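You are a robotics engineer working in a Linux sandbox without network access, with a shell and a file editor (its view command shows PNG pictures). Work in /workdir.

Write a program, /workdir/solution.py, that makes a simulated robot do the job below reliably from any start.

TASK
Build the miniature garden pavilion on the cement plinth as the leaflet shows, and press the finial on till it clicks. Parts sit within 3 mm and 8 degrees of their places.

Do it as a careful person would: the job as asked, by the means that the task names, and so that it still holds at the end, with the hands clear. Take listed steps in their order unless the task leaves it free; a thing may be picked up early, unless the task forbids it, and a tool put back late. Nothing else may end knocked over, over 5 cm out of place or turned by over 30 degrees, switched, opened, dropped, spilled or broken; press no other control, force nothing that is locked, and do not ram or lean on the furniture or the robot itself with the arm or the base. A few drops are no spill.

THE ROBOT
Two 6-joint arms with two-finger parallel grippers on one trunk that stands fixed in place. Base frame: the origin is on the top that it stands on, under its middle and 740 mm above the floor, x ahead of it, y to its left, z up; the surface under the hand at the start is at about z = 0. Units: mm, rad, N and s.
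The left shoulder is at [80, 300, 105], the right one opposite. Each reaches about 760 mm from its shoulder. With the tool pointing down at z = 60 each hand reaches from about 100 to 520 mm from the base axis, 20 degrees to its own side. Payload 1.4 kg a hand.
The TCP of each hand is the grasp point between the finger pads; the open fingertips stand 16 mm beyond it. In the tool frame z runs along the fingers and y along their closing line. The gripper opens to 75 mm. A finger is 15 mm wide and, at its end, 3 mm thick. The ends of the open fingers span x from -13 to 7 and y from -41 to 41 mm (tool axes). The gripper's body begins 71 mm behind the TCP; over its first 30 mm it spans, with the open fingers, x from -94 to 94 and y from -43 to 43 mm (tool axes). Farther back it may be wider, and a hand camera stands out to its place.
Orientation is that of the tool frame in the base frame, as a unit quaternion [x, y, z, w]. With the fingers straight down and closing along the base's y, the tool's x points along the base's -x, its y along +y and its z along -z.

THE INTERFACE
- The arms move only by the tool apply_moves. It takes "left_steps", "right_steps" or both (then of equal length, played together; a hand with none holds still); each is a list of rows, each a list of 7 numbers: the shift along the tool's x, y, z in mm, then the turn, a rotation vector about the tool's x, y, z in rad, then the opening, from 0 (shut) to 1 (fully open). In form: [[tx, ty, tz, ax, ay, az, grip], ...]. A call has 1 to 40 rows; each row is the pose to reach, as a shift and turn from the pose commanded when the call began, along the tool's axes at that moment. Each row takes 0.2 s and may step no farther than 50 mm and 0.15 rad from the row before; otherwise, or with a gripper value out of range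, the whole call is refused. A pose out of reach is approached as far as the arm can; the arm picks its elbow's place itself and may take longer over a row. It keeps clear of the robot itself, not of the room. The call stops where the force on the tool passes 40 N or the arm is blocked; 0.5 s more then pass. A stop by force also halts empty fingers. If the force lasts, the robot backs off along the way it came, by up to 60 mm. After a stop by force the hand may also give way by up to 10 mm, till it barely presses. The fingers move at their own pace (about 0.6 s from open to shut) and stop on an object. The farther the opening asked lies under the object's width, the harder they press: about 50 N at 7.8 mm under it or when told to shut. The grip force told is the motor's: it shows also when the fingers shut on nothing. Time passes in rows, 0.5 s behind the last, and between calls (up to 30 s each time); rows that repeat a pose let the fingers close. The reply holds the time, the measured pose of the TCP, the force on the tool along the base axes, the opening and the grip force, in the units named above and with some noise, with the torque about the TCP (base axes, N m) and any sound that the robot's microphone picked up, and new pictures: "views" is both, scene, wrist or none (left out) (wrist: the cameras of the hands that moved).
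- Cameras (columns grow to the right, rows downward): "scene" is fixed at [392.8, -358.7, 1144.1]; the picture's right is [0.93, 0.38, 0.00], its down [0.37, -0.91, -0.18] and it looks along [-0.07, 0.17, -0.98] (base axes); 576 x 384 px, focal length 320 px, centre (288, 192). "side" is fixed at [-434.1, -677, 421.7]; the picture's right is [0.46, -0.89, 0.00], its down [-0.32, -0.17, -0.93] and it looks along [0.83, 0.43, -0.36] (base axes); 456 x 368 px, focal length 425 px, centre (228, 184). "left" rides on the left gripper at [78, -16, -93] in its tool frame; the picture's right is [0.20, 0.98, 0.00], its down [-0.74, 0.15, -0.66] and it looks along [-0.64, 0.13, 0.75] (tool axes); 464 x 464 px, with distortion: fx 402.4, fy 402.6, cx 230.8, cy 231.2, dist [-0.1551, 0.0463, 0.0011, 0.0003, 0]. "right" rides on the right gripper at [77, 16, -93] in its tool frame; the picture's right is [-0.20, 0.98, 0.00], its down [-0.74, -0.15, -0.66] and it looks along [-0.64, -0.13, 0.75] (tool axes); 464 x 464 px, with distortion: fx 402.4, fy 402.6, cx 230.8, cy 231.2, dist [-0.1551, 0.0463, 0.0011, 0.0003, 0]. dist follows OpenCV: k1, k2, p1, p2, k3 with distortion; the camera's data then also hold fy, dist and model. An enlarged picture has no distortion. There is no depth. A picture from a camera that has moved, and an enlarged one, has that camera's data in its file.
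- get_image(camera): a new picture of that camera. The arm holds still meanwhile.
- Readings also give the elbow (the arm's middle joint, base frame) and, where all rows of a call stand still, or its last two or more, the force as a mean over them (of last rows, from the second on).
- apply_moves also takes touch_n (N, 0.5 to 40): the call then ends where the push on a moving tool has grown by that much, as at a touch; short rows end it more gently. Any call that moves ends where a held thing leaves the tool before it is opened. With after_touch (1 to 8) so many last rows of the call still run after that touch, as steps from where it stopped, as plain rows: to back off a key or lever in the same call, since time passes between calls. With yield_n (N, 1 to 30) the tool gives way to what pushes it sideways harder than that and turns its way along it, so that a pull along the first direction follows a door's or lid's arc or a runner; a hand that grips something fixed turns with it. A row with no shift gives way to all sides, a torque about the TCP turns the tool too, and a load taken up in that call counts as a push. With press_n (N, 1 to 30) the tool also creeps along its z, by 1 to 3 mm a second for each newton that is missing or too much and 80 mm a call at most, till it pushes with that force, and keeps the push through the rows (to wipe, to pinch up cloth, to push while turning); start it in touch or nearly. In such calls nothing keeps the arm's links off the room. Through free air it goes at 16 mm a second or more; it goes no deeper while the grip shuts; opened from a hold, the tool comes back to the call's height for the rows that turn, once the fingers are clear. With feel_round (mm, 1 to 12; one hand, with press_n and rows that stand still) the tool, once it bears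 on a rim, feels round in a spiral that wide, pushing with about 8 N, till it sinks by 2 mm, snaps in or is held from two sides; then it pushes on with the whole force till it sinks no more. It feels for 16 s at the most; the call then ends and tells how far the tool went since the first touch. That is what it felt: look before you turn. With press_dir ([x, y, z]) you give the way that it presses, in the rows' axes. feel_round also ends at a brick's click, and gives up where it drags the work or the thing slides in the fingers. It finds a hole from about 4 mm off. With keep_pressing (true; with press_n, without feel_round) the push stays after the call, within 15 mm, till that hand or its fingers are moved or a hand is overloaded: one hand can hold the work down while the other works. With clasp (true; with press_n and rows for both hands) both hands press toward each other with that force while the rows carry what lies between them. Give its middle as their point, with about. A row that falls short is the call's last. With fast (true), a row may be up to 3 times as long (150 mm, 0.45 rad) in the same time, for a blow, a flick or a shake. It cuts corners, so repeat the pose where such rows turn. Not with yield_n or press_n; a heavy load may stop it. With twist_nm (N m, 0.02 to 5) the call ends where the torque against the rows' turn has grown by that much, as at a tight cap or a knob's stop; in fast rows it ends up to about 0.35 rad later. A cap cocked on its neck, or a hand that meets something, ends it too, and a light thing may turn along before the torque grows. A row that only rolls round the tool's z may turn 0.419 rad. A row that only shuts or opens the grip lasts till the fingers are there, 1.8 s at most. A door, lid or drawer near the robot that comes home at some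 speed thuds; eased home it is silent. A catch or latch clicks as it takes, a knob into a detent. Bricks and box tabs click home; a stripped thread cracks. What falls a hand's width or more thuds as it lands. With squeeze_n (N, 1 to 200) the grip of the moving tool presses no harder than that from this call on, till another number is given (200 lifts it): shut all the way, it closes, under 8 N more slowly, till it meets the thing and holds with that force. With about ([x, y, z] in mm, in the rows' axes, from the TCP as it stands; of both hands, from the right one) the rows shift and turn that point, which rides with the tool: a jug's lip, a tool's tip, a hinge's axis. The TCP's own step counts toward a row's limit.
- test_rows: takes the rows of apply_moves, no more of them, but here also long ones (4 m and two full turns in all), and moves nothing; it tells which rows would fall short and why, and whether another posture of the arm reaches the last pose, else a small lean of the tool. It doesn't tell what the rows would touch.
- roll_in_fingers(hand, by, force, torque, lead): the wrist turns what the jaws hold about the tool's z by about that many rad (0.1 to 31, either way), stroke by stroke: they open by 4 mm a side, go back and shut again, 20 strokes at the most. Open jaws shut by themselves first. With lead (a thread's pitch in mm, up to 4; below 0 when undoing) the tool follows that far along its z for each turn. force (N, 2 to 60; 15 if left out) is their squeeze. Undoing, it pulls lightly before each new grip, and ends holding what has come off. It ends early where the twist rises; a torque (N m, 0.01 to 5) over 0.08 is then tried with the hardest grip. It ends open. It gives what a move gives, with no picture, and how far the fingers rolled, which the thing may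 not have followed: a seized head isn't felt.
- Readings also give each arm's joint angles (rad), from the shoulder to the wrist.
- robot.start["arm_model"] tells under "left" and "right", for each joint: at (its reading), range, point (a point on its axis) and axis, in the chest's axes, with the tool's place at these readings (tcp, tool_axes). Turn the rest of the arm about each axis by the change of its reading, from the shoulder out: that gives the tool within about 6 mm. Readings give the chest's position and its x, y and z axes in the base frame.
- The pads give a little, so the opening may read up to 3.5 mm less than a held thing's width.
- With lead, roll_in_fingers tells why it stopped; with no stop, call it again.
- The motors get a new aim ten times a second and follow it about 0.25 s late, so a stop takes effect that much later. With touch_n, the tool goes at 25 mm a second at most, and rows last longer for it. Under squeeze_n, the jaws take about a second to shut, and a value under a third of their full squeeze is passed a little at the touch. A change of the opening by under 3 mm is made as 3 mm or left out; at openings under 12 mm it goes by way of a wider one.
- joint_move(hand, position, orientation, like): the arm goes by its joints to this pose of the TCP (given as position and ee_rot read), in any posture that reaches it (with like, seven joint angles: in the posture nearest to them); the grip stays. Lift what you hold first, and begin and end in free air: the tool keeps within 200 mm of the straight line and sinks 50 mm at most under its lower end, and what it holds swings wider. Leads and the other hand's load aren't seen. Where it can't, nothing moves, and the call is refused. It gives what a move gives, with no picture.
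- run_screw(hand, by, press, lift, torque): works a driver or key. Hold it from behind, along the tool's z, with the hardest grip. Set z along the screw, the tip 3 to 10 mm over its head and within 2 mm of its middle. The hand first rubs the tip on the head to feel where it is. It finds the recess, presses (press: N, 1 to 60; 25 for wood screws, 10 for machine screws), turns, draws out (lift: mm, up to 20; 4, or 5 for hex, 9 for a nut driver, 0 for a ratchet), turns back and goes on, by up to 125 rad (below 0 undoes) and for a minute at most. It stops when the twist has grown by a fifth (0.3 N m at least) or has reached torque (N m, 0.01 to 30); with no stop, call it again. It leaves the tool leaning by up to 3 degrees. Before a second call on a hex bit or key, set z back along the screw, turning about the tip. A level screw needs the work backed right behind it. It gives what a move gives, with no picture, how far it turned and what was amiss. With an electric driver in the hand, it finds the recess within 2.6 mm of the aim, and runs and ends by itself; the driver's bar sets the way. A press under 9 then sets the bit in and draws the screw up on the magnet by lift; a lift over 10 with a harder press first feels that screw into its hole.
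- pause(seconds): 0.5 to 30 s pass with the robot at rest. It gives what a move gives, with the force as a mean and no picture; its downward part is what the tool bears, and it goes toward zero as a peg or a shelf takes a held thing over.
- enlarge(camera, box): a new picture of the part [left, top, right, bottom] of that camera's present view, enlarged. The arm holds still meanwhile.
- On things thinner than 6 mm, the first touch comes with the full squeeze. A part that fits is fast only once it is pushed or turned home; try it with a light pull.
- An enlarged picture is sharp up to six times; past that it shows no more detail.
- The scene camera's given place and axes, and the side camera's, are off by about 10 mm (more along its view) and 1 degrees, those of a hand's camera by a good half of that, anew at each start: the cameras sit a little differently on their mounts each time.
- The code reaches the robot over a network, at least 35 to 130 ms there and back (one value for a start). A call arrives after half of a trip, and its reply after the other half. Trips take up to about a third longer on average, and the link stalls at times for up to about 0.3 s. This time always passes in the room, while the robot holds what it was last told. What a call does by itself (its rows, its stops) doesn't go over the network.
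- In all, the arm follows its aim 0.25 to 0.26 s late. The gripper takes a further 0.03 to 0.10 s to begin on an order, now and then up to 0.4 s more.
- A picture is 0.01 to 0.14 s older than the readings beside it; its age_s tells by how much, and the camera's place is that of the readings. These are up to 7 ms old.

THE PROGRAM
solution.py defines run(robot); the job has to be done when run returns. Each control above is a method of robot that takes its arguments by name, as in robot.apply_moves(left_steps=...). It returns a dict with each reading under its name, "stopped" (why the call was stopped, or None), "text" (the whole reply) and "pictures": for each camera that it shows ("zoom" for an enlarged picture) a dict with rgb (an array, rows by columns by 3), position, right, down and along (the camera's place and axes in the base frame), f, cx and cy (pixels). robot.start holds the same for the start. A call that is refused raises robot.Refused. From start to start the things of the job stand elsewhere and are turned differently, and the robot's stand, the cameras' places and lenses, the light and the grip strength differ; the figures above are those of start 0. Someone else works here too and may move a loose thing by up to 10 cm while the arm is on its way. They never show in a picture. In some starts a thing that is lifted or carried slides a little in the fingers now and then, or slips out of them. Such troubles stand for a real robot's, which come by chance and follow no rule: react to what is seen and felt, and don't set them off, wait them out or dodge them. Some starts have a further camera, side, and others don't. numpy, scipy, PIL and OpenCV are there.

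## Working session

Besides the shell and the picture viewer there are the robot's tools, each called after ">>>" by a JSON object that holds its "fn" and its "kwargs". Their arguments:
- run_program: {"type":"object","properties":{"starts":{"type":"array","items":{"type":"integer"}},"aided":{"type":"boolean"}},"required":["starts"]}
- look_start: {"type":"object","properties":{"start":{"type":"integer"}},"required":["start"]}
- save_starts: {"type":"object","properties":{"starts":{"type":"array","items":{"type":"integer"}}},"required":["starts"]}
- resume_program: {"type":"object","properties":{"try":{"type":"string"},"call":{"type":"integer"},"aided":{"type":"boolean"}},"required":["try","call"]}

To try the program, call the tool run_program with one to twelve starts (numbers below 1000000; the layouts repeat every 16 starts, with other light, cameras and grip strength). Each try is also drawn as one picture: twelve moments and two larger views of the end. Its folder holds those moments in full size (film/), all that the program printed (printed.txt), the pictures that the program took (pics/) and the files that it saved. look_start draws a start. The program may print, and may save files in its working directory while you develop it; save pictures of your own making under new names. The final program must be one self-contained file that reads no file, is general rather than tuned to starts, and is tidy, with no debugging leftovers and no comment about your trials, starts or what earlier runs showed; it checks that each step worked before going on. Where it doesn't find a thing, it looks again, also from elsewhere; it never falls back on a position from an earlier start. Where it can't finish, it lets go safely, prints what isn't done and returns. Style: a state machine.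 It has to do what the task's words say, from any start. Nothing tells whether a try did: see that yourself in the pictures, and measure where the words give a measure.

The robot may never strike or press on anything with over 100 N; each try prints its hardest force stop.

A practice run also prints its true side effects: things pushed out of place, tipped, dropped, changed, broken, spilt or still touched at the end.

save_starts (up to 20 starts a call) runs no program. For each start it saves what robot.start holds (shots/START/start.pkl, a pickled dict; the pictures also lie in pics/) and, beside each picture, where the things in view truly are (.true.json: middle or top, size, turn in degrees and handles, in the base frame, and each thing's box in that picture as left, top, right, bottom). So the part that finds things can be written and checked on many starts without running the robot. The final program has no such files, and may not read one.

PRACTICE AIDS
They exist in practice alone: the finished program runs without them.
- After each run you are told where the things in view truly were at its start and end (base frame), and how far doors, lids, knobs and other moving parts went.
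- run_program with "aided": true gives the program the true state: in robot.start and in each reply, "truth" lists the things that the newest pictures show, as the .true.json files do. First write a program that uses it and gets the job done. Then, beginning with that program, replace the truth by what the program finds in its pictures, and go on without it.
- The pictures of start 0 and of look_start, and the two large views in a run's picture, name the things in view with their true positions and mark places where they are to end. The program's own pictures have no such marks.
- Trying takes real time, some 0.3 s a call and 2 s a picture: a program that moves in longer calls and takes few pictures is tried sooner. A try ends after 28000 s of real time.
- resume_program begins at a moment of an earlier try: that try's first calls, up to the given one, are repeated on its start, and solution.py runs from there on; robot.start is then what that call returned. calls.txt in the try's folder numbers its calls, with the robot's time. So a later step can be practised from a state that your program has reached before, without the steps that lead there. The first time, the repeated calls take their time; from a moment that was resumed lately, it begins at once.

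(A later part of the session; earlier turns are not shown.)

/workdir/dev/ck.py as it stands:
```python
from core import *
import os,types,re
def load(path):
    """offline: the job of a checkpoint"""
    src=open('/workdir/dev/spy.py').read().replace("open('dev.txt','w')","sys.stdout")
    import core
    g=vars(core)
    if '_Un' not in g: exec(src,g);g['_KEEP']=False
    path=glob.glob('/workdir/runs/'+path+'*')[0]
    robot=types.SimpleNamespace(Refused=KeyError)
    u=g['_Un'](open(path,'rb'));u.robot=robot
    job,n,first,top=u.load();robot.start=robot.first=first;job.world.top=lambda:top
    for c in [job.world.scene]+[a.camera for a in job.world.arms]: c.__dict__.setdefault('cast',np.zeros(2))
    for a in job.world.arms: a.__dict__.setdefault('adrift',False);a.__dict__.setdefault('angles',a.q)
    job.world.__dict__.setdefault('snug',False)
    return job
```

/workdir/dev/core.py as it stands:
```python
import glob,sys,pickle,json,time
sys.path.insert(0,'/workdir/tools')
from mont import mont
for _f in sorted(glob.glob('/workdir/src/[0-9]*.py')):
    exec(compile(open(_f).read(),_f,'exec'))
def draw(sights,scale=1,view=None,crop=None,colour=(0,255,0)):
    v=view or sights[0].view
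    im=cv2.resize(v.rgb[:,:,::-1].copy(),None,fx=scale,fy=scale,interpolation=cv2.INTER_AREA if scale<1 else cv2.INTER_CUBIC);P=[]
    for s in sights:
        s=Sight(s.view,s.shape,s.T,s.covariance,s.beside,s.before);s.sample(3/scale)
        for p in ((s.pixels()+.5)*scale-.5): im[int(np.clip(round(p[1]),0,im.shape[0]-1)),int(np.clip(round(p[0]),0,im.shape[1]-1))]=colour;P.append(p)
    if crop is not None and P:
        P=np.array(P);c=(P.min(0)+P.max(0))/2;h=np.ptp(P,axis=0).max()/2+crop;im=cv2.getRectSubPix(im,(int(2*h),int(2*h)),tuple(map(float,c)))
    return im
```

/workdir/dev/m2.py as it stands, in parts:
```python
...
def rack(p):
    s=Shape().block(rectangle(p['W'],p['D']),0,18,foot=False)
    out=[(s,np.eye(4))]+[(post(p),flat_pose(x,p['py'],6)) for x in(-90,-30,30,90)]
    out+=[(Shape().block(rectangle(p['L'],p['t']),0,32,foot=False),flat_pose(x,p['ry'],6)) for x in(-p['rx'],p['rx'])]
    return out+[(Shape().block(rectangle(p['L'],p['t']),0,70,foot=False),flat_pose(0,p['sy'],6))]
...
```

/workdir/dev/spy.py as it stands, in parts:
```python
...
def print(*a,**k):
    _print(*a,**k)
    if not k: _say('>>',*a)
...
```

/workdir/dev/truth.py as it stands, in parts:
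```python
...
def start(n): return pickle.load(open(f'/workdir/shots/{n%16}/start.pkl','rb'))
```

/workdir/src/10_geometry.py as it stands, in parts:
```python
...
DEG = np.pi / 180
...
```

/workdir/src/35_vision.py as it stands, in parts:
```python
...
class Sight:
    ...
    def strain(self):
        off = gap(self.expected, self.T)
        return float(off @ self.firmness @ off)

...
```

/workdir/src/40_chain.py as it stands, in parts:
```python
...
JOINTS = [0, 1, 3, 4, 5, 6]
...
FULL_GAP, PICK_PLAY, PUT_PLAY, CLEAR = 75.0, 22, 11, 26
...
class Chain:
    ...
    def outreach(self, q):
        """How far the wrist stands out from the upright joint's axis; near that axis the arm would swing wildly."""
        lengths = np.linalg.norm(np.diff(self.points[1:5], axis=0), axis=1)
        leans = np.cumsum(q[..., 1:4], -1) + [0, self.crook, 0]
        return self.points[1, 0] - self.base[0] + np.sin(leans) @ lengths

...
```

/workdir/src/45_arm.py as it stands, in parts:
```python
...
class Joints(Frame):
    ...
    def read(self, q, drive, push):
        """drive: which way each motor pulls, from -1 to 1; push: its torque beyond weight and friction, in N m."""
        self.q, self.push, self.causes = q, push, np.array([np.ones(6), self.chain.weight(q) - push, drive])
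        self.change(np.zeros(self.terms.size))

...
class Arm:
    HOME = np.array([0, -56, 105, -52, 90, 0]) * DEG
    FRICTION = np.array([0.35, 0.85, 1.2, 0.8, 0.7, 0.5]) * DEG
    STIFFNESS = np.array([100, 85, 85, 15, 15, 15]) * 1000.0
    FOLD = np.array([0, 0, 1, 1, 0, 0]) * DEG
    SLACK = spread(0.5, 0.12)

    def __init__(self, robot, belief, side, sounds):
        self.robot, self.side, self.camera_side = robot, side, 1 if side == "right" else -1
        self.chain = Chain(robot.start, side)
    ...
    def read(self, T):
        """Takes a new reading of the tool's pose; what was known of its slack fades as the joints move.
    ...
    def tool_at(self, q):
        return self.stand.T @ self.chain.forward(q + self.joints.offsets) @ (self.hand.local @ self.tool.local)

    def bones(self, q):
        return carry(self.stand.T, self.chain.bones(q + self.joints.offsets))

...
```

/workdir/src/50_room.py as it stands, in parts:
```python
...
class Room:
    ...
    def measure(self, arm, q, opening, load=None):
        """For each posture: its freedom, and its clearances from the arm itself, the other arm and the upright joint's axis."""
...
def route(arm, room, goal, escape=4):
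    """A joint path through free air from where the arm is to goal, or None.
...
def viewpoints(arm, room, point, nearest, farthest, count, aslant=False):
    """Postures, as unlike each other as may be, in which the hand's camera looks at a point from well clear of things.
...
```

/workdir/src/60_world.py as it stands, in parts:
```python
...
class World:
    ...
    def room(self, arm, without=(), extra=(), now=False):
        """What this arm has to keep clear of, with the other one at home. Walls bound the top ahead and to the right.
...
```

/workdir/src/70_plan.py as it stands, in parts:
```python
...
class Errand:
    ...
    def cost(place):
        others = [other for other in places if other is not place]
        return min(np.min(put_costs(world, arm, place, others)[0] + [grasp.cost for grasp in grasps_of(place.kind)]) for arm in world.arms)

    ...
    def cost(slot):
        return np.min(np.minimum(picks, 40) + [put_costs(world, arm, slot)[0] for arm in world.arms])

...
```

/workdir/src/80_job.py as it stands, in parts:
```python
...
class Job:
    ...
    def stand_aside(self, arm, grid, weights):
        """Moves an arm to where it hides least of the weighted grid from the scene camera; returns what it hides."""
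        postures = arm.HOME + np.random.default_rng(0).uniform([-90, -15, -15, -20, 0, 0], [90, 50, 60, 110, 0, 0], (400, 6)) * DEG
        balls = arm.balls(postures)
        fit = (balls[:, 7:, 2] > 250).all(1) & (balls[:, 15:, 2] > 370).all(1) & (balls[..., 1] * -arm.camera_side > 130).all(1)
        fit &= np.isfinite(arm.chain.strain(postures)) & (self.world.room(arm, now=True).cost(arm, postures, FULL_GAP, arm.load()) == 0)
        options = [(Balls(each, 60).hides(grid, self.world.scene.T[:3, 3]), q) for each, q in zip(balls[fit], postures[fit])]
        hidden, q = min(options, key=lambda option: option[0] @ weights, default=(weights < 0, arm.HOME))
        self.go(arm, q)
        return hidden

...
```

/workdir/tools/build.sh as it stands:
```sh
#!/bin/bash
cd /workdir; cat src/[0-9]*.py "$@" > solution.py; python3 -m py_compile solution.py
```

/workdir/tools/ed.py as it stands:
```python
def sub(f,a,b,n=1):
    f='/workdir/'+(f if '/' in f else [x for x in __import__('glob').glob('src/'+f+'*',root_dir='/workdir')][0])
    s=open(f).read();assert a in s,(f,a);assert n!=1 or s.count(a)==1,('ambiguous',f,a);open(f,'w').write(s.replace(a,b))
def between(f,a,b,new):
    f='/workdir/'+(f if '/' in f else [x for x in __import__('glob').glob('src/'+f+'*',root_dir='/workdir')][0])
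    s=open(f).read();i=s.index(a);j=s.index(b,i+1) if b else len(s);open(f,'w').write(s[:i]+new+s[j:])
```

>>> {"fn": "run_program", "kwargs": {"starts": [187,190,192,200,202,203,206,193]}}

```text
start 187: the program ran to its end; ended at 54 s after 49 calls; force stops 0; side effects: none; picture: runs/067_start187/film.png
truly, at the start (base frame, mm): cement plinth middle [488.0, -225.0, 15.0], turned -4.0 degrees; step block middle [328.0, -163.0, 10.0], turned 146.0 degrees; miniature table middle [193.0, -271.0, 19.0], turned 98.0 degrees; drum stool middle [399.0, -441.0, 13.0], turned 169.0 degrees; drum stool middle [334.0, -596.0, 13.0], turned -3.0 degrees; grooved post middle [165.0, 117.0, 56.0], turned -57.0 degrees; grooved post middle [197.0, 66.0, 56.0], turned -57.0 degrees; grooved post middle [230.0, 16.0, 56.0], turned -57.0 degrees; grooved post middle [262.0, -35.0, 56.0], turned -57.0 degrees; low railing middle [226.0, 114.0, 22.0], turned -57.0 degrees; low railing middle [285.0, 22.0, 22.0], turned -57.0 degrees; lattice screen middle [291.0, 91.0, 41.0], turned -57.0 degrees; beam frame middle [452.0, 60.0, 6.0], turned 84.0 degrees; large roof middle [535.0, -521.0, 32.0], turned 112.0 degrees; small roof middle [186.0, -424.0, 25.0], turned 74.0 degrees; finial middle [258.0, -627.0, 7.0], turned 56.0 degrees
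truly, at the end (base frame, mm): cement plinth middle [488.0, -225.0, 15.0], turned -4.0 degrees; step block middle [328.0, -163.0, 10.0], turned 146.0 degrees; miniature table middle [193.0, -271.0, 19.0], turned 98.0 degrees; drum stool middle [399.0, -441.0, 13.0], turned 169.0 degrees; drum stool middle [334.0, -596.0, 13.0], turned -3.0 degrees; grooved post middle [165.0, 117.0, 56.0], turned -57.0 degrees; grooved post middle [197.0, 66.0, 56.0], turned -57.0 degrees; grooved post middle [230.0, 16.0, 56.0], turned -57.0 degrees; grooved post middle [262.0, -35.0, 56.0], turned -57.0 degrees; low railing middle [226.0, 114.0, 22.0], turned -57.0 degrees; low railing middle [285.0, 22.0, 22.0], turned -57.0 degrees; lattice screen middle [291.0, 91.0, 41.0], turned -57.0 degrees; beam frame middle [452.0, 60.0, 6.0], turned 84.0 degrees; large roof middle [535.0, -521.0, 32.0], turned 112.0 degrees; small roof middle [186.0, -424.0, 25.0], turned 74.0 degrees; finial middle [258.0, -627.0, 7.0], turned 56.0 degrees
calibrate: there is no free way for the left arm
survey: there is no free way for the left arm
survey: there is no free way for the left arm
survey: there is no free way for the left arm
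survey: there is no free way for the left arm
survey: there is no free way for the left arm
survey: there is no free way for the left arm
survey: there is no free way for the left arm
survey: there is no free way for the left arm
survey: there is no free way for the left arm
survey: there is no free way for the left arm
survey: there is no free way for the left arm
survey: there is no free way for the left arm
survey: there is no free way for the left arm
survey: there is no free way for the left arm
survey: there is no free way for the left arm
survey: there is no free way for the left arm
survey: there is no free way for the left arm
survey: there is no free way for the left arm
put_away: there is no free way for the left arm
put_away: there is no free way for the left arm
put_away: there is no free way for the left arm
put_away: there is no free way for the left arm
put_away: there is no free way for the left arm
put_away: there is no free way for the left arm
Not put in place: step block, drum stool, drum stool, miniature table, grooved post, grooved post, grooved post, grooved post, lattice screen, low railing, low railing, beam frame, large roof, small roof, finial

start 190: the program ran to its end; ended at 95 s after 28 calls; force stops 0; side effects: none; picture: runs/067_start190/film.png
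truly, at the start (base frame, mm): cement plinth middle [469.0, -163.0, 15.0], turned 6.0 degrees; step block middle [303.0, -31.0, 10.0], turned -43.0 degrees; miniature table middle [312.0, -281.0, 19.0], turned 58.0 degrees; drum stool middle [230.0, -381.0, 13.0], turned 0.0 degrees; drum stool middle [347.0, -437.0, 13.0], turned 9.0 degrees; grooved post middle [141.0, 237.0, 56.0], turned -83.0 degrees; grooved post middle [149.0, 178.0, 56.0], turned -83.0 degrees; grooved post middle [156.0, 118.0, 56.0], turned -83.0 degrees; grooved post middle [163.0, 59.0, 56.0], turned -83.0 degrees; low railing middle [195.0, 209.0, 22.0], turned -83.0 degrees; low railing middle [209.0, 99.0, 22.0], turned -83.0 degrees; lattice screen middle [244.0, 159.0, 41.0], turned -83.0 degrees; beam frame middle [414.0, 139.0, 6.0], turned 70.0 degrees; large roof middle [562.0, -413.0, 32.0], turned -51.0 degrees; small roof middle [252.0, -134.0, 25.0], turned 5.0 degrees; leaflet middle [625.0, 294.0, 133.0], turned -93.0 degrees
truly, at the end (base frame, mm): cement plinth middle [469.0, -163.0, 15.0], turned 6.0 degrees; step block middle [303.0, -31.0, 10.0], turned -43.0 degrees; miniature table middle [312.0, -281.0, 19.0], turned 58.0 degrees; drum stool middle [230.0, -381.0, 13.0], turned 0.0 degrees; drum stool middle [347.0, -437.0, 13.0], turned 9.0 degrees; grooved post middle [141.0, 237.0, 56.0], turned -83.0 degrees; grooved post middle [149.0, 178.0, 56.0], turned -83.0 degrees; grooved post middle [156.0, 118.0, 56.0], turned -83.0 degrees; grooved post middle [163.0, 59.0, 56.0], turned -83.0 degrees; low railing middle [195.0, 209.0, 22.0], turned -83.0 degrees; low railing middle [209.0, 99.0, 22.0], turned -83.0 degrees; lattice screen middle [244.0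, 159.0, 41.0], turned -83.0 degrees; beam frame middle [414.0, 139.0, 6.0], turned 70.0 degrees; large roof middle [562.0, -413.0, 32.0], turned -51.0 degrees; small roof middle [252.0, -134.0, 25.0], turned 5.0 degrees
fold_arms: the right arm was stopped: row 27 (row 27: the arm can't take that pose from this posture; short by 15.0 mm and 0.052 rad)
survey: there is no free way for the right arm
survey: there is no free way for the right arm
survey: there is no free way for the right arm
survey: there is no free way for the right arm
survey: there is no free way for the right arm
survey: there is no free way for the right arm
survey: there is no free way for the right arm
survey: there is no free way for the right arm
survey: there is no free way for the right arm
survey: there is no free way for the right arm
survey: there is no free way for the right arm
survey: there is no free way for the right arm
survey: there is no free way for the right arm
survey: there is no free way for the right arm
survey: there is no free way for the right arm
survey: there is no free way for the right arm
survey: there is no free way for the right arm
survey: there is no free way for the right arm
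survey: there is no free way for the right arm
put_away: there is no free way for the right arm
put_away: there is no free way for the right arm
put_away: there is no free way for the right arm
put_away: there is no free way for the right arm
put_away: there is no free way for the right arm
put_away: there is no free way for the right arm
Not put in place: step block, drum stool, drum stool, miniature table, grooved post, grooved post, grooved post, grooved post, lattice screen, low railing, low railing, beam frame, large roof, small roof, finial

start 192: the program ran to its end; ended at 44 s after 26 calls; force stops 0; side effects: none; picture: runs/067_start192/film.png
truly, at the start (base frame, mm): cement plinth middle [510.0, -194.0, 15.0], turned -82.0 degrees; step block middle [376.0, -632.0, 10.0], turned 25.0 degrees; miniature table middle [354.0, -449.0, 19.0], turned 28.0 degrees; drum stool middle [397.0, -544.0, 13.0], turned -108.0 degrees; drum stool middle [521.0, -589.0, 13.0], turned 21.0 degrees; grooved post middle [255.0, 179.0, 56.0], turned -117.0 degrees; grooved post middle [227.0, 126.0, 56.0], turned -117.0 degrees; grooved post middle [200.0, 73.0, 56.0], turned -117.0 degrees; grooved post middle [172.0, 19.0, 56.0], turned -117.0 degrees; low railing middle [283.0, 125.0, 22.0], turned -117.0 degrees; low railing middle [232.0, 27.0, 22.0], turned -117.0 degrees; lattice screen middle [295.0, 57.0, 41.0], turned -117.0 degrees; beam frame middle [262.0, -192.0, 6.0], turned 44.0 degrees; large roof middle [589.0, -449.0, 32.0], turned -143.0 degrees; small roof middle [125.0, -453.0, 25.0], turned 103.0 degrees; finial middle [319.0, -377.0, 7.0], turned -143.0 degrees
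truly, at the end (base frame, mm): cement plinth middle [510.0, -194.0, 15.0], turned -82.0 degrees; step block middle [376.0, -632.0, 10.0], turned 25.0 degrees; miniature table middle [354.0, -449.0, 19.0], turned 28.0 degrees; drum stool middle [397.0, -544.0, 13.0], turned -108.0 degrees; drum stool middle [521.0, -589.0, 13.0], turned 21.0 degrees; grooved post middle [255.0, 179.0, 56.0], turned -117.0 degrees; grooved post middle [227.0, 126.0, 56.0], turned -117.0 degrees; grooved post middle [200.0, 73.0, 56.0], turned -117.0 degrees; grooved post middle [172.0, 19.0, 56.0], turned -117.0 degrees; low railing middle [283.0, 125.0, 22.0], turned -117.0 degrees; low railing middle [232.0, 27.0, 22.0], turned -117.0 degrees; lattice screen middle [295.0, 57.0, 41.0], turned -117.0 degrees; beam frame middle [262.0, -192.0, 6.0], turned 44.0 degrees; large roof middle [589.0, -449.0, 32.0], turned -143.0 degrees; small roof middle [125.0, -453.0, 25.0], turned 103.0 degrees; finial middle [319.0, -377.0, 7.0], turned -143.0 degrees
calibrate: there is no free way for the left arm
survey: there is no free way for the left arm
survey: there is no free way for the left arm
survey: there is no free way for the left arm
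survey: there is no free way for the left arm
survey: there is no free way for the left arm
survey: there is no free way for the left arm
survey: there is no free way for the left arm
survey: there is no free way for the left arm
survey: there is no free way for the left arm
survey: there is no free way for the left arm
survey: there is no free way for the left arm
survey: there is no free way for the left arm
survey: there is no free way for the left arm
survey: there is no free way for the left arm
survey: there is no free way for the left arm
survey: there is no free way for the left arm
survey: there is no free way for the left arm
survey: there is no free way for the left arm
put_away: there is no free way for the left arm
put_away: there is no free way for the left arm
put_away: there is no free way for the left arm
put_away: there is no free way for the left arm
put_away: there is no free way for the left arm
put_away: there is no free way for the left arm
Not put in place: step block, drum stool, drum stool, miniature table, grooved post, grooved post, grooved post, grooved post, lattice screen, low railing, low railing, beam frame, large roof, small roof, finial

start 200: the program ran to its end; ended at 82 s after 97 calls; force stops 0; side effects: none; picture: runs/067_start200/film.png
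truly, at the start (base frame, mm): cement plinth middle [402.0, -193.0, 15.0], turned -175.0 degrees; step block middle [222.0, -165.0, 10.0], turned 115.0 degrees; miniature table middle [194.0, -375.0, 19.0], turned 17.0 degrees; drum stool middle [105.0, -503.0, 13.0], turned -144.0 degrees; drum stool middle [218.0, -551.0, 13.0], turned 16.0 degrees; grooved post middle [230.0, 162.0, 56.0], turned -95.0 degrees; grooved post middle [225.0, 102.0, 56.0], turned -95.0 degrees; grooved post middle [220.0, 43.0, 56.0], turned -95.0 degrees; grooved post middle [216.0, -17.0, 56.0], turned -95.0 degrees; low railing middle [277.0, 123.0, 22.0], turned -95.0 degrees; low railing middle [268.0, 14.0, 22.0], turned -95.0 degrees; lattice screen middle [314.0, 65.0, 41.0], turned -95.0 degrees; beam frame middle [450.0, 113.0, 6.0], turned 153.0 degrees; large roof middle [604.0, -370.0, 32.0], turned 73.0 degrees; small roof middle [342.0, -549.0, 25.0], turned -36.0 degrees; finial middle [449.0, -332.0, 7.0], turned 75.0 degrees
truly, at the end (base frame, mm): cement plinth middle [402.0, -193.0, 15.0], turned -175.0 degrees; step block middle [222.0, -165.0, 10.0], turned 115.0 degrees; miniature table middle [194.0, -375.0, 19.0], turned 17.0 degrees; drum stool middle [105.0, -503.0, 13.0], turned -144.0 degrees; drum stool middle [218.0, -551.0, 13.0], turned 16.0 degrees; grooved post middle [230.0, 162.0, 56.0], turned -95.0 degrees; grooved post middle [225.0, 102.0, 56.0], turned -95.0 degrees; grooved post middle [220.0, 43.0, 56.0], turned -95.0 degrees; grooved post middle [216.0, -17.0, 56.0], turned -95.0 degrees; low railing middle [277.0, 123.0, 22.0], turned -95.0 degrees; low railing middle [268.0, 14.0, 22.0], turned -95.0 degrees; lattice screen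 middle [314.0, 65.0, 41.0], turned -95.0 degrees; beam frame middle [450.0, 113.0, 6.0], turned 153.0 degrees; large roof middle [604.0, -370.0, 32.0], turned 73.0 degrees; small roof middle [342.0, -549.0, 25.0], turned -36.0 degrees
sweep: there is no free way for the left arm
survey: there is no free way for the left arm
survey: there is no free way for the left arm
survey: there is no free way for the left arm
survey: there is no free way for the left arm
survey: there is no free way for the left arm
survey: there is no free way for the left arm
survey: there is no free way for the left arm
survey: there is no free way for the left arm
survey: there is no free way for the left arm
survey: there is no free way for the left arm
survey: there is no free way for the left arm
survey: there is no free way for the left arm
survey: there is no free way for the left arm
survey: there is no free way for the left arm
survey: there is no free way for the left arm
survey: there is no free way for the left arm
survey: there is no free way for the left arm
survey: there is no free way for the left arm
survey: there is no free way for the left arm
put_away: there is no free way for the left arm
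put_away: there is no free way for the left arm
put_away: there is no free way for the left arm
put_away: there is no free way for the left arm
put_away: there is no free way for the left arm
put_away: there is no free way for the left arm
Not put in place: step block, drum stool, drum stool, miniature table, grooved post, grooved post, grooved post, grooved post, lattice screen, low railing, low railing, beam frame, large roof, small roof, finial

start 202: the program ran to its end; ended at 54 s after 43 calls; force stops 0; side effects: none; picture: runs/067_start202/film.png
truly, at the start (base frame, mm): cement plinth middle [495.0, 204.0, 15.0], turned 179.0 degrees; step block middle [286.0, 204.0, 10.0], turned -126.0 degrees; miniature table middle [368.0, 269.0, 19.0], turned 80.0 degrees; drum stool middle [210.0, 125.0, 13.0], turned -75.0 degrees; drum stool middle [198.0, -138.0, 13.0], turned -96.0 degrees; grooved post middle [165.0, 543.0, 56.0], turned -97.0 degrees; grooved post middle [158.0, 483.0, 56.0], turned -97.0 degrees; grooved post middle [151.0, 424.0, 56.0], turned -97.0 degrees; grooved post middle [144.0, 364.0, 56.0], turned -97.0 degrees; low railing middle [211.0, 502.0, 22.0], turned -97.0 degrees; low railing middle [198.0, 393.0, 22.0], turned -97.0 degrees; lattice screen middle [246.0, 443.0, 41.0], turned -97.0 degrees; beam frame middle [369.0, 429.0, 6.0], turned -17.0 degrees; large roof middle [466.0, -31.0, 32.0], turned 32.0 degrees; small roof middle [122.0, 142.0, 25.0], turned -148.0 degrees; finial middle [310.0, 75.0, 7.0], turned -40.0 degrees
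truly, at the end (base frame, mm): cement plinth middle [495.0, 204.0, 15.0], turned 179.0 degrees; step block middle [286.0, 204.0, 10.0], turned -126.0 degrees; miniature table middle [368.0, 269.0, 19.0], turned 80.0 degrees; drum stool middle [210.0, 125.0, 13.0], turned -75.0 degrees; drum stool middle [198.0, -138.0, 13.0], turned -96.0 degrees; grooved post middle [165.0, 543.0, 56.0], turned -97.0 degrees; grooved post middle [158.0, 483.0, 56.0], turned -97.0 degrees; grooved post middle [151.0, 424.0, 56.0], turned -97.0 degrees; grooved post middle [144.0, 364.0, 56.0], turned -97.0 degrees; low railing middle [211.0, 502.0, 22.0], turned -97.0 degrees; low railing middle [198.0, 393.0, 22.0], turned -97.0 degrees; lattice screen middle [246.0, 443.0, 41.0], turned -97.0 degrees; beam frame middle [369.0, 429.0, 6.0], turned -17.0 degrees; large roof middle [466.0, -31.0, 32.0], turned 32.0 degrees; small roof middle [122.0, 142.0, 25.0], turned -148.0 degrees; finial middle [310.0, 75.0, 7.0], turned -40.0 degrees
calibrate: there is no free way for the right arm
survey: there is no free way for the left arm
survey: there is no free way for the left arm
survey: there is no free way for the left arm
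survey: there is no free way for the left arm
survey: there is no free way for the left arm
survey: there is no free way for the left arm
survey: there is no free way for the left arm
survey: there is no free way for the left arm
survey: there is no free way for the left arm
survey: there is no free way for the left arm
survey: there is no free way for the left arm
survey: there is no free way for the left arm
survey: there is no free way for the left arm
survey: there is no free way for the left arm
survey: there is no free way for the left arm
survey: there is no free way for the left arm
survey: there is no free way for the left arm
survey: there is no free way for the left arm
put_away: there is no free way for the left arm
put_away: there is no free way for the left arm
put_away: there is no free way for the left arm
put_away: there is no free way for the left arm
put_away: there is no free way for the left arm
put_away: there is no free way for the left arm
Not put in place: step block, drum stool, drum stool, miniature table, grooved post, grooved post, grooved post, grooved post, lattice screen, low railing, low railing, beam frame, large roof, small roof, finial

start 203: the program ran to its end; ended at 43 s after 28 calls; force stops 0; side effects: none; picture: runs/067_start203/film.png
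truly, at the start (base frame, mm): cement plinth middle [488.0, -225.0, 15.0], turned -4.0 degrees; step block middle [328.0, -163.0, 10.0], turned 146.0 degrees; miniature table middle [193.0, -271.0, 19.0], turned 98.0 degrees; drum stool middle [399.0, -441.0, 13.0], turned 169.0 degrees; drum stool middle [334.0, -596.0, 13.0], turned -3.0 degrees; grooved post middle [165.0, 117.0, 56.0], turned -57.0 degrees; grooved post middle [197.0, 66.0, 56.0], turned -57.0 degrees; grooved post middle [230.0, 16.0, 56.0], turned -57.0 degrees; grooved post middle [262.0, -35.0, 56.0], turned -57.0 degrees; low railing middle [226.0, 114.0, 22.0], turned -57.0 degrees; low railing middle [285.0, 22.0, 22.0], turned -57.0 degrees; lattice screen middle [291.0, 91.0, 41.0], turned -57.0 degrees; beam frame middle [452.0, 60.0, 6.0], turned 84.0 degrees; large roof middle [535.0, -521.0, 32.0], turned 112.0 degrees; small roof middle [186.0, -424.0, 25.0], turned 74.0 degrees; finial middle [258.0, -627.0, 7.0], turned 56.0 degrees
truly, at the end (base frame, mm): cement plinth middle [488.0, -225.0, 15.0], turned -4.0 degrees; step block middle [328.0, -163.0, 10.0], turned 146.0 degrees; miniature table middle [193.0, -271.0, 19.0], turned 98.0 degrees; drum stool middle [399.0, -441.0, 13.0], turned 169.0 degrees; drum stool middle [334.0, -596.0, 13.0], turned -3.0 degrees; grooved post middle [165.0, 117.0, 56.0], turned -57.0 degrees; grooved post middle [197.0, 66.0, 56.0], turned -57.0 degrees; grooved post middle [230.0, 16.0, 56.0], turned -57.0 degrees; grooved post middle [262.0, -35.0, 56.0], turned -57.0 degrees; low railing middle [226.0, 114.0, 22.0], turned -57.0 degrees; low railing middle [285.0, 22.0, 22.0], turned -57.0 degrees; lattice screen middle [291.0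, 91.0, 41.0], turned -57.0 degrees; beam frame middle [452.0, 60.0, 6.0], turned 84.0 degrees; large roof middle [535.0, -521.0, 32.0], turned 112.0 degrees; small roof middle [186.0, -424.0, 25.0], turned 74.0 degrees; finial middle [258.0, -627.0, 7.0], turned 56.0 degrees
calibrate: there is no free way for the left arm
survey: there is no free way for the left arm
survey: there is no free way for the left arm
survey: there is no free way for the left arm
survey: there is no free way for the left arm
survey: there is no free way for the left arm
survey: there is no free way for the left arm
survey: there is no free way for the left arm
survey: there is no free way for the left arm
survey: there is no free way for the left arm
survey: there is no free way for the left arm
survey: there is no free way for the left arm
survey: there is no free way for the left arm
survey: there is no free way for the left arm
survey: there is no free way for the left arm
survey: there is no free way for the left arm
survey: there is no free way for the left arm
survey: there is no free way for the left arm
survey: there is no free way for the left arm
put_away: there is no free way for the left arm
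put_away: there is no free way for the left arm
put_away: there is no free way for the left arm
put_away: there is no free way for the left arm
put_away: there is no free way for the left arm
put_away: there is no free way for the left arm
Not put in place: step block, drum stool, drum stool, miniature table, grooved post, grooved post, grooved post, grooved post, lattice screen, low railing, low railing, beam frame, large roof, small roof, finial

start 206: the program ran to its end; ended at 44 s after 30 calls; force stops 0; side effects: none; picture: runs/067_start206/film.png
truly, at the start (base frame, mm): cement plinth middle [469.0, -163.0, 15.0], turned 6.0 degrees; step block middle [303.0, -31.0, 10.0], turned -43.0 degrees; miniature table middle [312.0, -281.0, 19.0], turned 58.0 degrees; drum stool middle [230.0, -381.0, 13.0], turned 0.0 degrees; drum stool middle [347.0, -437.0, 13.0], turned 9.0 degrees; grooved post middle [141.0, 237.0, 56.0], turned -83.0 degrees; grooved post middle [149.0, 178.0, 56.0], turned -83.0 degrees; grooved post middle [156.0, 118.0, 56.0], turned -83.0 degrees; grooved post middle [163.0, 59.0, 56.0], turned -83.0 degrees; low railing middle [195.0, 209.0, 22.0], turned -83.0 degrees; low railing middle [209.0, 99.0, 22.0], turned -83.0 degrees; lattice screen middle [244.0, 159.0, 41.0], turned -83.0 degrees; beam frame middle [414.0, 139.0, 6.0], turned 70.0 degrees; large roof middle [562.0, -413.0, 32.0], turned -51.0 degrees; small roof middle [252.0, -134.0, 25.0], turned 5.0 degrees; finial middle [320.0, -505.0, 7.0], turned 40.0 degrees
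truly, at the end (base frame, mm): cement plinth middle [469.0, -163.0, 15.0], turned 6.0 degrees; step block middle [303.0, -31.0, 10.0], turned -43.0 degrees; miniature table middle [312.0, -281.0, 19.0], turned 58.0 degrees; drum stool middle [230.0, -381.0, 13.0], turned 0.0 degrees; drum stool middle [347.0, -437.0, 13.0], turned 9.0 degrees; grooved post middle [141.0, 237.0, 56.0], turned -83.0 degrees; grooved post middle [149.0, 178.0, 56.0], turned -83.0 degrees; grooved post middle [156.0, 118.0, 56.0], turned -83.0 degrees; grooved post middle [163.0, 59.0, 56.0], turned -83.0 degrees; low railing middle [195.0, 209.0, 22.0], turned -83.0 degrees; low railing middle [209.0, 99.0, 22.0], turned -83.0 degrees; lattice screen middle [244.0, 159.0, 41.0], turned -83.0 degrees; beam frame middle [414.0, 139.0, 6.0], turned 70.0 degrees; large roof middle [562.0, -413.0, 32.0], turned -51.0 degrees; small roof middle [252.0, -134.0, 25.0], turned 5.0 degrees; finial middle [320.0, -505.0, 7.0], turned 40.0 degrees
calibrate: there is no free way for the left arm
survey: there is no free way for the left arm
survey: there is no free way for the left arm
survey: there is no free way for the left arm
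survey: there is no free way for the left arm
survey: there is no free way for the left arm
survey: there is no free way for the left arm
survey: there is no free way for the left arm
survey: there is no free way for the left arm
survey: there is no free way for the left arm
survey: there is no free way for the left arm
survey: there is no free way for the left arm
survey: there is no free way for the left arm
survey: there is no free way for the left arm
survey: there is no free way for the left arm
survey: there is no free way for the left arm
survey: there is no free way for the left arm
survey: there is no free way for the left arm
survey: there is no free way for the left arm
put_away: there is no free way for the left arm
put_away: there is no free way for the left arm
put_away: there is no free way for the left arm
put_away: there is no free way for the left arm
put_away: there is no free way for the left arm
put_away: there is no free way for the left arm
Not put in place: step block, drum stool, drum stool, miniature table, grooved post, grooved post, grooved post, grooved post, lattice screen, low railing, low railing, beam frame, large roof, small roof, finial

start 193: the program ran to its end; ended at 6 s after 1 calls; force stops 0; side effects: none; picture: runs/067_start193/film.png
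truly, at the start (base frame, mm): cement plinth middle [190.0, -91.0, 15.0], turned -91.0 degrees; step block middle [353.0, -373.0, 10.0], turned 19.0 degrees; miniature table middle [296.0, 41.0, 19.0], turned -15.0 degrees; drum stool middle [644.0, -73.0, 13.0], turned 149.0 degrees; drum stool middle [539.0, -352.0, 13.0], turned -121.0 degrees; grooved post middle [218.0, 298.0, 56.0], turned -94.0 degrees; grooved post middle [214.0, 238.0, 56.0], turned -94.0 degrees; grooved post middle [210.0, 178.0, 56.0], turned -94.0 degrees; grooved post middle [206.0, 118.0, 56.0], turned -94.0 degrees; low railing middle [266.0, 260.0, 22.0], turned -94.0 degrees; low railing middle [258.0, 150.0, 22.0], turned -94.0 degrees; lattice screen middle [304.0, 202.0, 41.0], turned -94.0 degrees; beam frame middle [416.0, 309.0, 6.0], turned -165.0 degrees; large roof middle [427.0, -197.0, 32.0], turned 11.0 degrees; small roof middle [451.0, -358.0, 25.0], turned 10.0 degrees; finial middle [267.0, -324.0, 7.0], turned -25.0 degrees
truly, at the end (base frame, mm): cement plinth middle [190.0, -91.0, 15.0], turned -91.0 degrees; step block middle [353.0, -373.0, 10.0], turned 19.0 degrees; miniature table middle [296.0, 41.0, 19.0], turned -15.0 degrees; drum stool middle [644.0, -73.0, 13.0], turned 149.0 degrees; drum stool middle [539.0, -352.0, 13.0], turned -121.0 degrees; grooved post middle [218.0, 298.0, 56.0], turned -94.0 degrees; grooved post middle [214.0, 238.0, 56.0], turned -94.0 degrees; grooved post middle [210.0, 178.0, 56.0], turned -94.0 degrees; grooved post middle [206.0, 118.0, 56.0], turned -94.0 degrees; low railing middle [266.0, 260.0, 22.0], turned -94.0 degrees; low railing middle [258.0, 150.0, 22.0], turned -94.0 degrees; lattice screen middle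 [304.0, 202.0, 41.0], turned -94.0 degrees; beam frame middle [416.0, 309.0, 6.0], turned -165.0 degrees; large roof middle [427.0, -197.0, 32.0], turned 11.0 degrees; small roof middle [451.0, -358.0, 25.0], turned 10.0 degrees; finial middle [267.0, -324.0, 7.0], turned -25.0 degrees
fold_arms: the left arm was stopped: row 27 (row 27: the arm can't take that pose from this posture; short by 4.0 mm and 0.017 rad)
survey: there is no free way for the left arm
survey: there is no free way for the left arm
survey: there is no free way for the left arm
survey: there is no free way for the left arm
survey: there is no free way for the left arm
survey: there is no free way for the left arm
survey: there is no free way for the left arm
survey: there is no free way for the left arm
survey: there is no free way for the left arm
survey: there is no free way for the left arm
survey: there is no free way for the left arm
survey: there is no free way for the left arm
survey: there is no free way for the left arm
survey: there is no free way for the left arm
survey: there is no free way for the left arm
survey: there is no free way for the left arm
survey: there is no free way for the left arm
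survey: there is no free way for the left arm
survey: there is no free way for the left arm
put_away: there is no free way for the left arm
put_away: there is no free way for the left arm
put_away: there is no free way for the left arm
put_away: there is no free way for the left arm
put_away: there is no free way for the left arm
put_away: there is no free way for the left arm
Not put in place: step block, drum stool, drum stool, miniature table, grooved post, grooved post, grooved post, grooved post, lattice screen, low railing, low railing, beam frame, large roof, small roof, finial
```

```bash
cd /workdir/dev && cat > t_home2.py <<'E'
from ck import *
job=load('056_start174/ck*judge_plinth');w=job.world;L,R=w.arms
bad=np.array([79.93,42.4,42.4,59.19,79.3,-12.6])*DEG
print('crook',L.chain.crook/DEG,'limits',(L.chain.limits/DEG).round())
for h in ([0,-56,140,-52],[0,-56,105,-52],[0,-56,100,-52],[0,-20,60,-20],[0,-40,105,-45],[0,-35,95,-40],[0,-30,85,-35],[0,-45,115,-40],[0,-50,125,-45],[0,-30,95,-50],[0,-25,75,-20]):
    H=np.r_[h,90,0]*DEG;Arm.HOME=H
    f,c=w.room(L).measure(L,H,75)
    b=L.bones(H)
    print(h,'own/other/outreach',c.round(),'strain %.1f'%L.chain.strain(H),'elbow',b[6].round(),'wrist',b[14].round(),b[-2].round(),'tcp',L.tool_at(H)[:3,3].round(),'problem clearance',w.room(R).measure(R,bad,38)[1].round())
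E
python3 t_home2.py
```

```text
crook -13.758545255662531 limits [[-115.  115.]
 [ -88.  118.]
 [   2.  175.]
 [ -88.   88.]
 [   2.  178.]
 [-118.  118.]]
[0, -56, 140, -52] own/other/outreach [253. 413.  38.] strain 0.6 elbow [-143.  300.  248.] wrist [ 91. 299. 340.] [129. 299. 404.] tcp [252. 299. 524.] problem clearance [152. -18. 440.]
[0, -56, 105, -52] own/other/outreach [279. 413. -97.] strain 0.6 elbow [-143.  300.  248.] wrist [ -4. 299. 458.] [-10. 299. 532.] tcp [ 22. 299. 701.] problem clearance [152. -11. 440.]
[0, -56, 100, -52] own/other/outreach [ 279.  414. -122.] strain 0.6 elbow [-143.  300.  248.] wrist [-23. 299. 469.] [-35. 299. 543.] tcp [-18. 299. 714.] problem clearance [152. -11. 440.]
[0, -20, 60, -20] own/other/outreach [297. 412.  27.] strain 0.6 elbow [-17. 300. 351.] wrist [ 87. 299. 581.] [111. 299. 651.] tcp [206. 298. 794.] problem clearance [152. -18. 440.]
[0, -40, 105, -45] own/other/outreach [285. 413.  32.] strain 0.5 elbow [-95. 300. 303.] wrist [ 96. 299. 467.] [120. 299. 538.] tcp [215. 299. 681.] problem clearance [152. -11. 440.]
[0, -35, 95, -40] own/other/outreach [289. 412.  36.] strain 0.5 elbow [-77. 300. 318.] wrist [ 99. 299. 498.] [123. 299. 568.] tcp [218. 298. 711.] problem clearance [152. -11. 440.]
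[0, -30, 85, -35] own/other/outreach [292. 412.  40.] strain 0.5 elbow [-58. 300. 331.] wrist [102. 299. 525.] [126. 299. 596.] tcp [221. 298. 739.] problem clearance [152. -11. 440.]
[0, -45, 115, -40] own/other/outreach [289. 413.  40.] strain 0.5 elbow [-112.  300.  287.] wrist [ 93. 299. 434.] [129. 299. 499.] tcp [248. 299. 624.] problem clearance [152. -11. 440.]
[0, -50, 125, -45] own/other/outreach [285. 413.  36.] strain 0.5 elbow [-127.  300.  270.] wrist [ 90. 299. 398.] [126. 299. 463.] tcp [244. 299. 588.] problem clearance [152. -11. 440.]
[0, -30, 95, -50] own/other/outreach [281. 412.  64.] strain 0.5 elbow [-58. 300. 331.] wrist [133. 299. 495.] [151. 299. 567.] tcp [233. 298. 718.] problem clearance [152. -11. 440.]
[0, -25, 75, -20] own/other/outreach [297. 412.  55.] strain 0.5 elbow [-38. 300. 342.] wrist [105. 299. 550.] [140. 299. 615.] tcp [259. 298. 739.] problem clearance [152. -13. 440.]
```

```bash
cd /workdir && PYTHONPATH=tools python3 - <<'E'
from ed import *
sub('45','HOME = np.array([0, -56, 105, -52, 90, 0]) * DEG','HOME = np.array([0, -42, 110, -44, 90, 0]) * DEG')
sub('80','postures = arm.HOME + np.random.default_rng(0).uniform([-90, -15, -15, -20, 0, 0], [90, 50, 60, 110, 0, 0], (400, 6)) * DEG','postures = np.random.default_rng(0).uniform([-90, -71, 90, -72, 90, 0], [90, -6, 165, 58, 90, 0], (400, 6)) * DEG')
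E
cd dev && cat > t_home3.py <<'E'
from ck import *
NEW=Arm.HOME;OLD=np.array([0,-56,140,-52,90,0])*DEG
for name in ('056_start174','051_start161','055_start170'):
  job=load(name+'/ck*judge_plinth');w=job.world
  for H in OLD,NEW:
    Arm.HOME=H
    for a in w.arms: a.joints.read(H,np.zeros(6),np.zeros(6))
    for a in w.arms:
        q0=np.array(w.robot.start[a.side+'_joint angles'])[JOINTS]
        p=np.linspace(q0-np.eye(6)[1]*50*DEG,H,30)
        room=w.room(a,now=True)
        P=np.random.default_rng(0).uniform([-90, -71, 90, -72, 90, 0], [90, -6, 165, 58, 90, 0], (400, 6)) * DEG
        balls=a.balls(P)
        fit = (balls[:, 7:, 2] > 250).all(1) & (balls[:, 15:, 2] > 370).all(1) & (balls[..., 1] * -a.camera_side > 130).all(1)
        fit &= np.isfinite(a.chain.strain(P)) & (room.cost(a, P, FULL_GAP, None) == 0)
        goals=list(P[fit][:25])+list(viewpoints(a,room,w.plinth.middle,250,700,12,True))+list(viewpoints(a,room,w.rack.middle,250,350,8))
        paths=[route(a,w.room(a,now=True),g) for g in goals]
        print(name,a.side,'fold outreach %.0f'%a.chain.outreach(p).min(),'cost',room.cost(a,H,75),'routes',sum(x is not None for x in paths),'/',len(paths),'mean len',np.mean([len(x) for x in paths if x is not None]).round())
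E
python3 t_home3.py
```

```text
056_start174 left fold outreach 78 cost 0.0 routes 45 / 45 mean len 52.0
056_start174 right fold outreach 78 cost 0.0 routes 45 / 45 mean len 49.0
056_start174 left fold outreach 78 cost 0.0 routes 44 / 45 mean len 46.0
056_start174 right fold outreach 78 cost 0.0 routes 45 / 45 mean len 45.0
051_start161 left fold outreach 78 cost 0.0 routes 44 / 45 mean len 53.0
051_start161 right fold outreach 78 cost 0.0 routes 45 / 45 mean len 51.0
051_start161 left fold outreach 78 cost 0.0 routes 44 / 45 mean len 48.0
051_start161 right fold outreach 78 cost 0.0 routes 45 / 45 mean len 47.0
055_start170 left fold outreach 78 cost 0.0 routes 45 / 45 mean len 52.0
055_start170 right fold outreach 78 cost 0.0 routes 20 / 20 mean len 53.0
055_start170 left fold outreach 78 cost 0.0 routes 45 / 45 mean len 47.0
055_start170 right fold outreach 78 cost 0.0 routes 20 / 20 mean len 45.0
```

```bash
cd /workdir && tools/build.sh dev/spy.py
```

```text
(no output)
```

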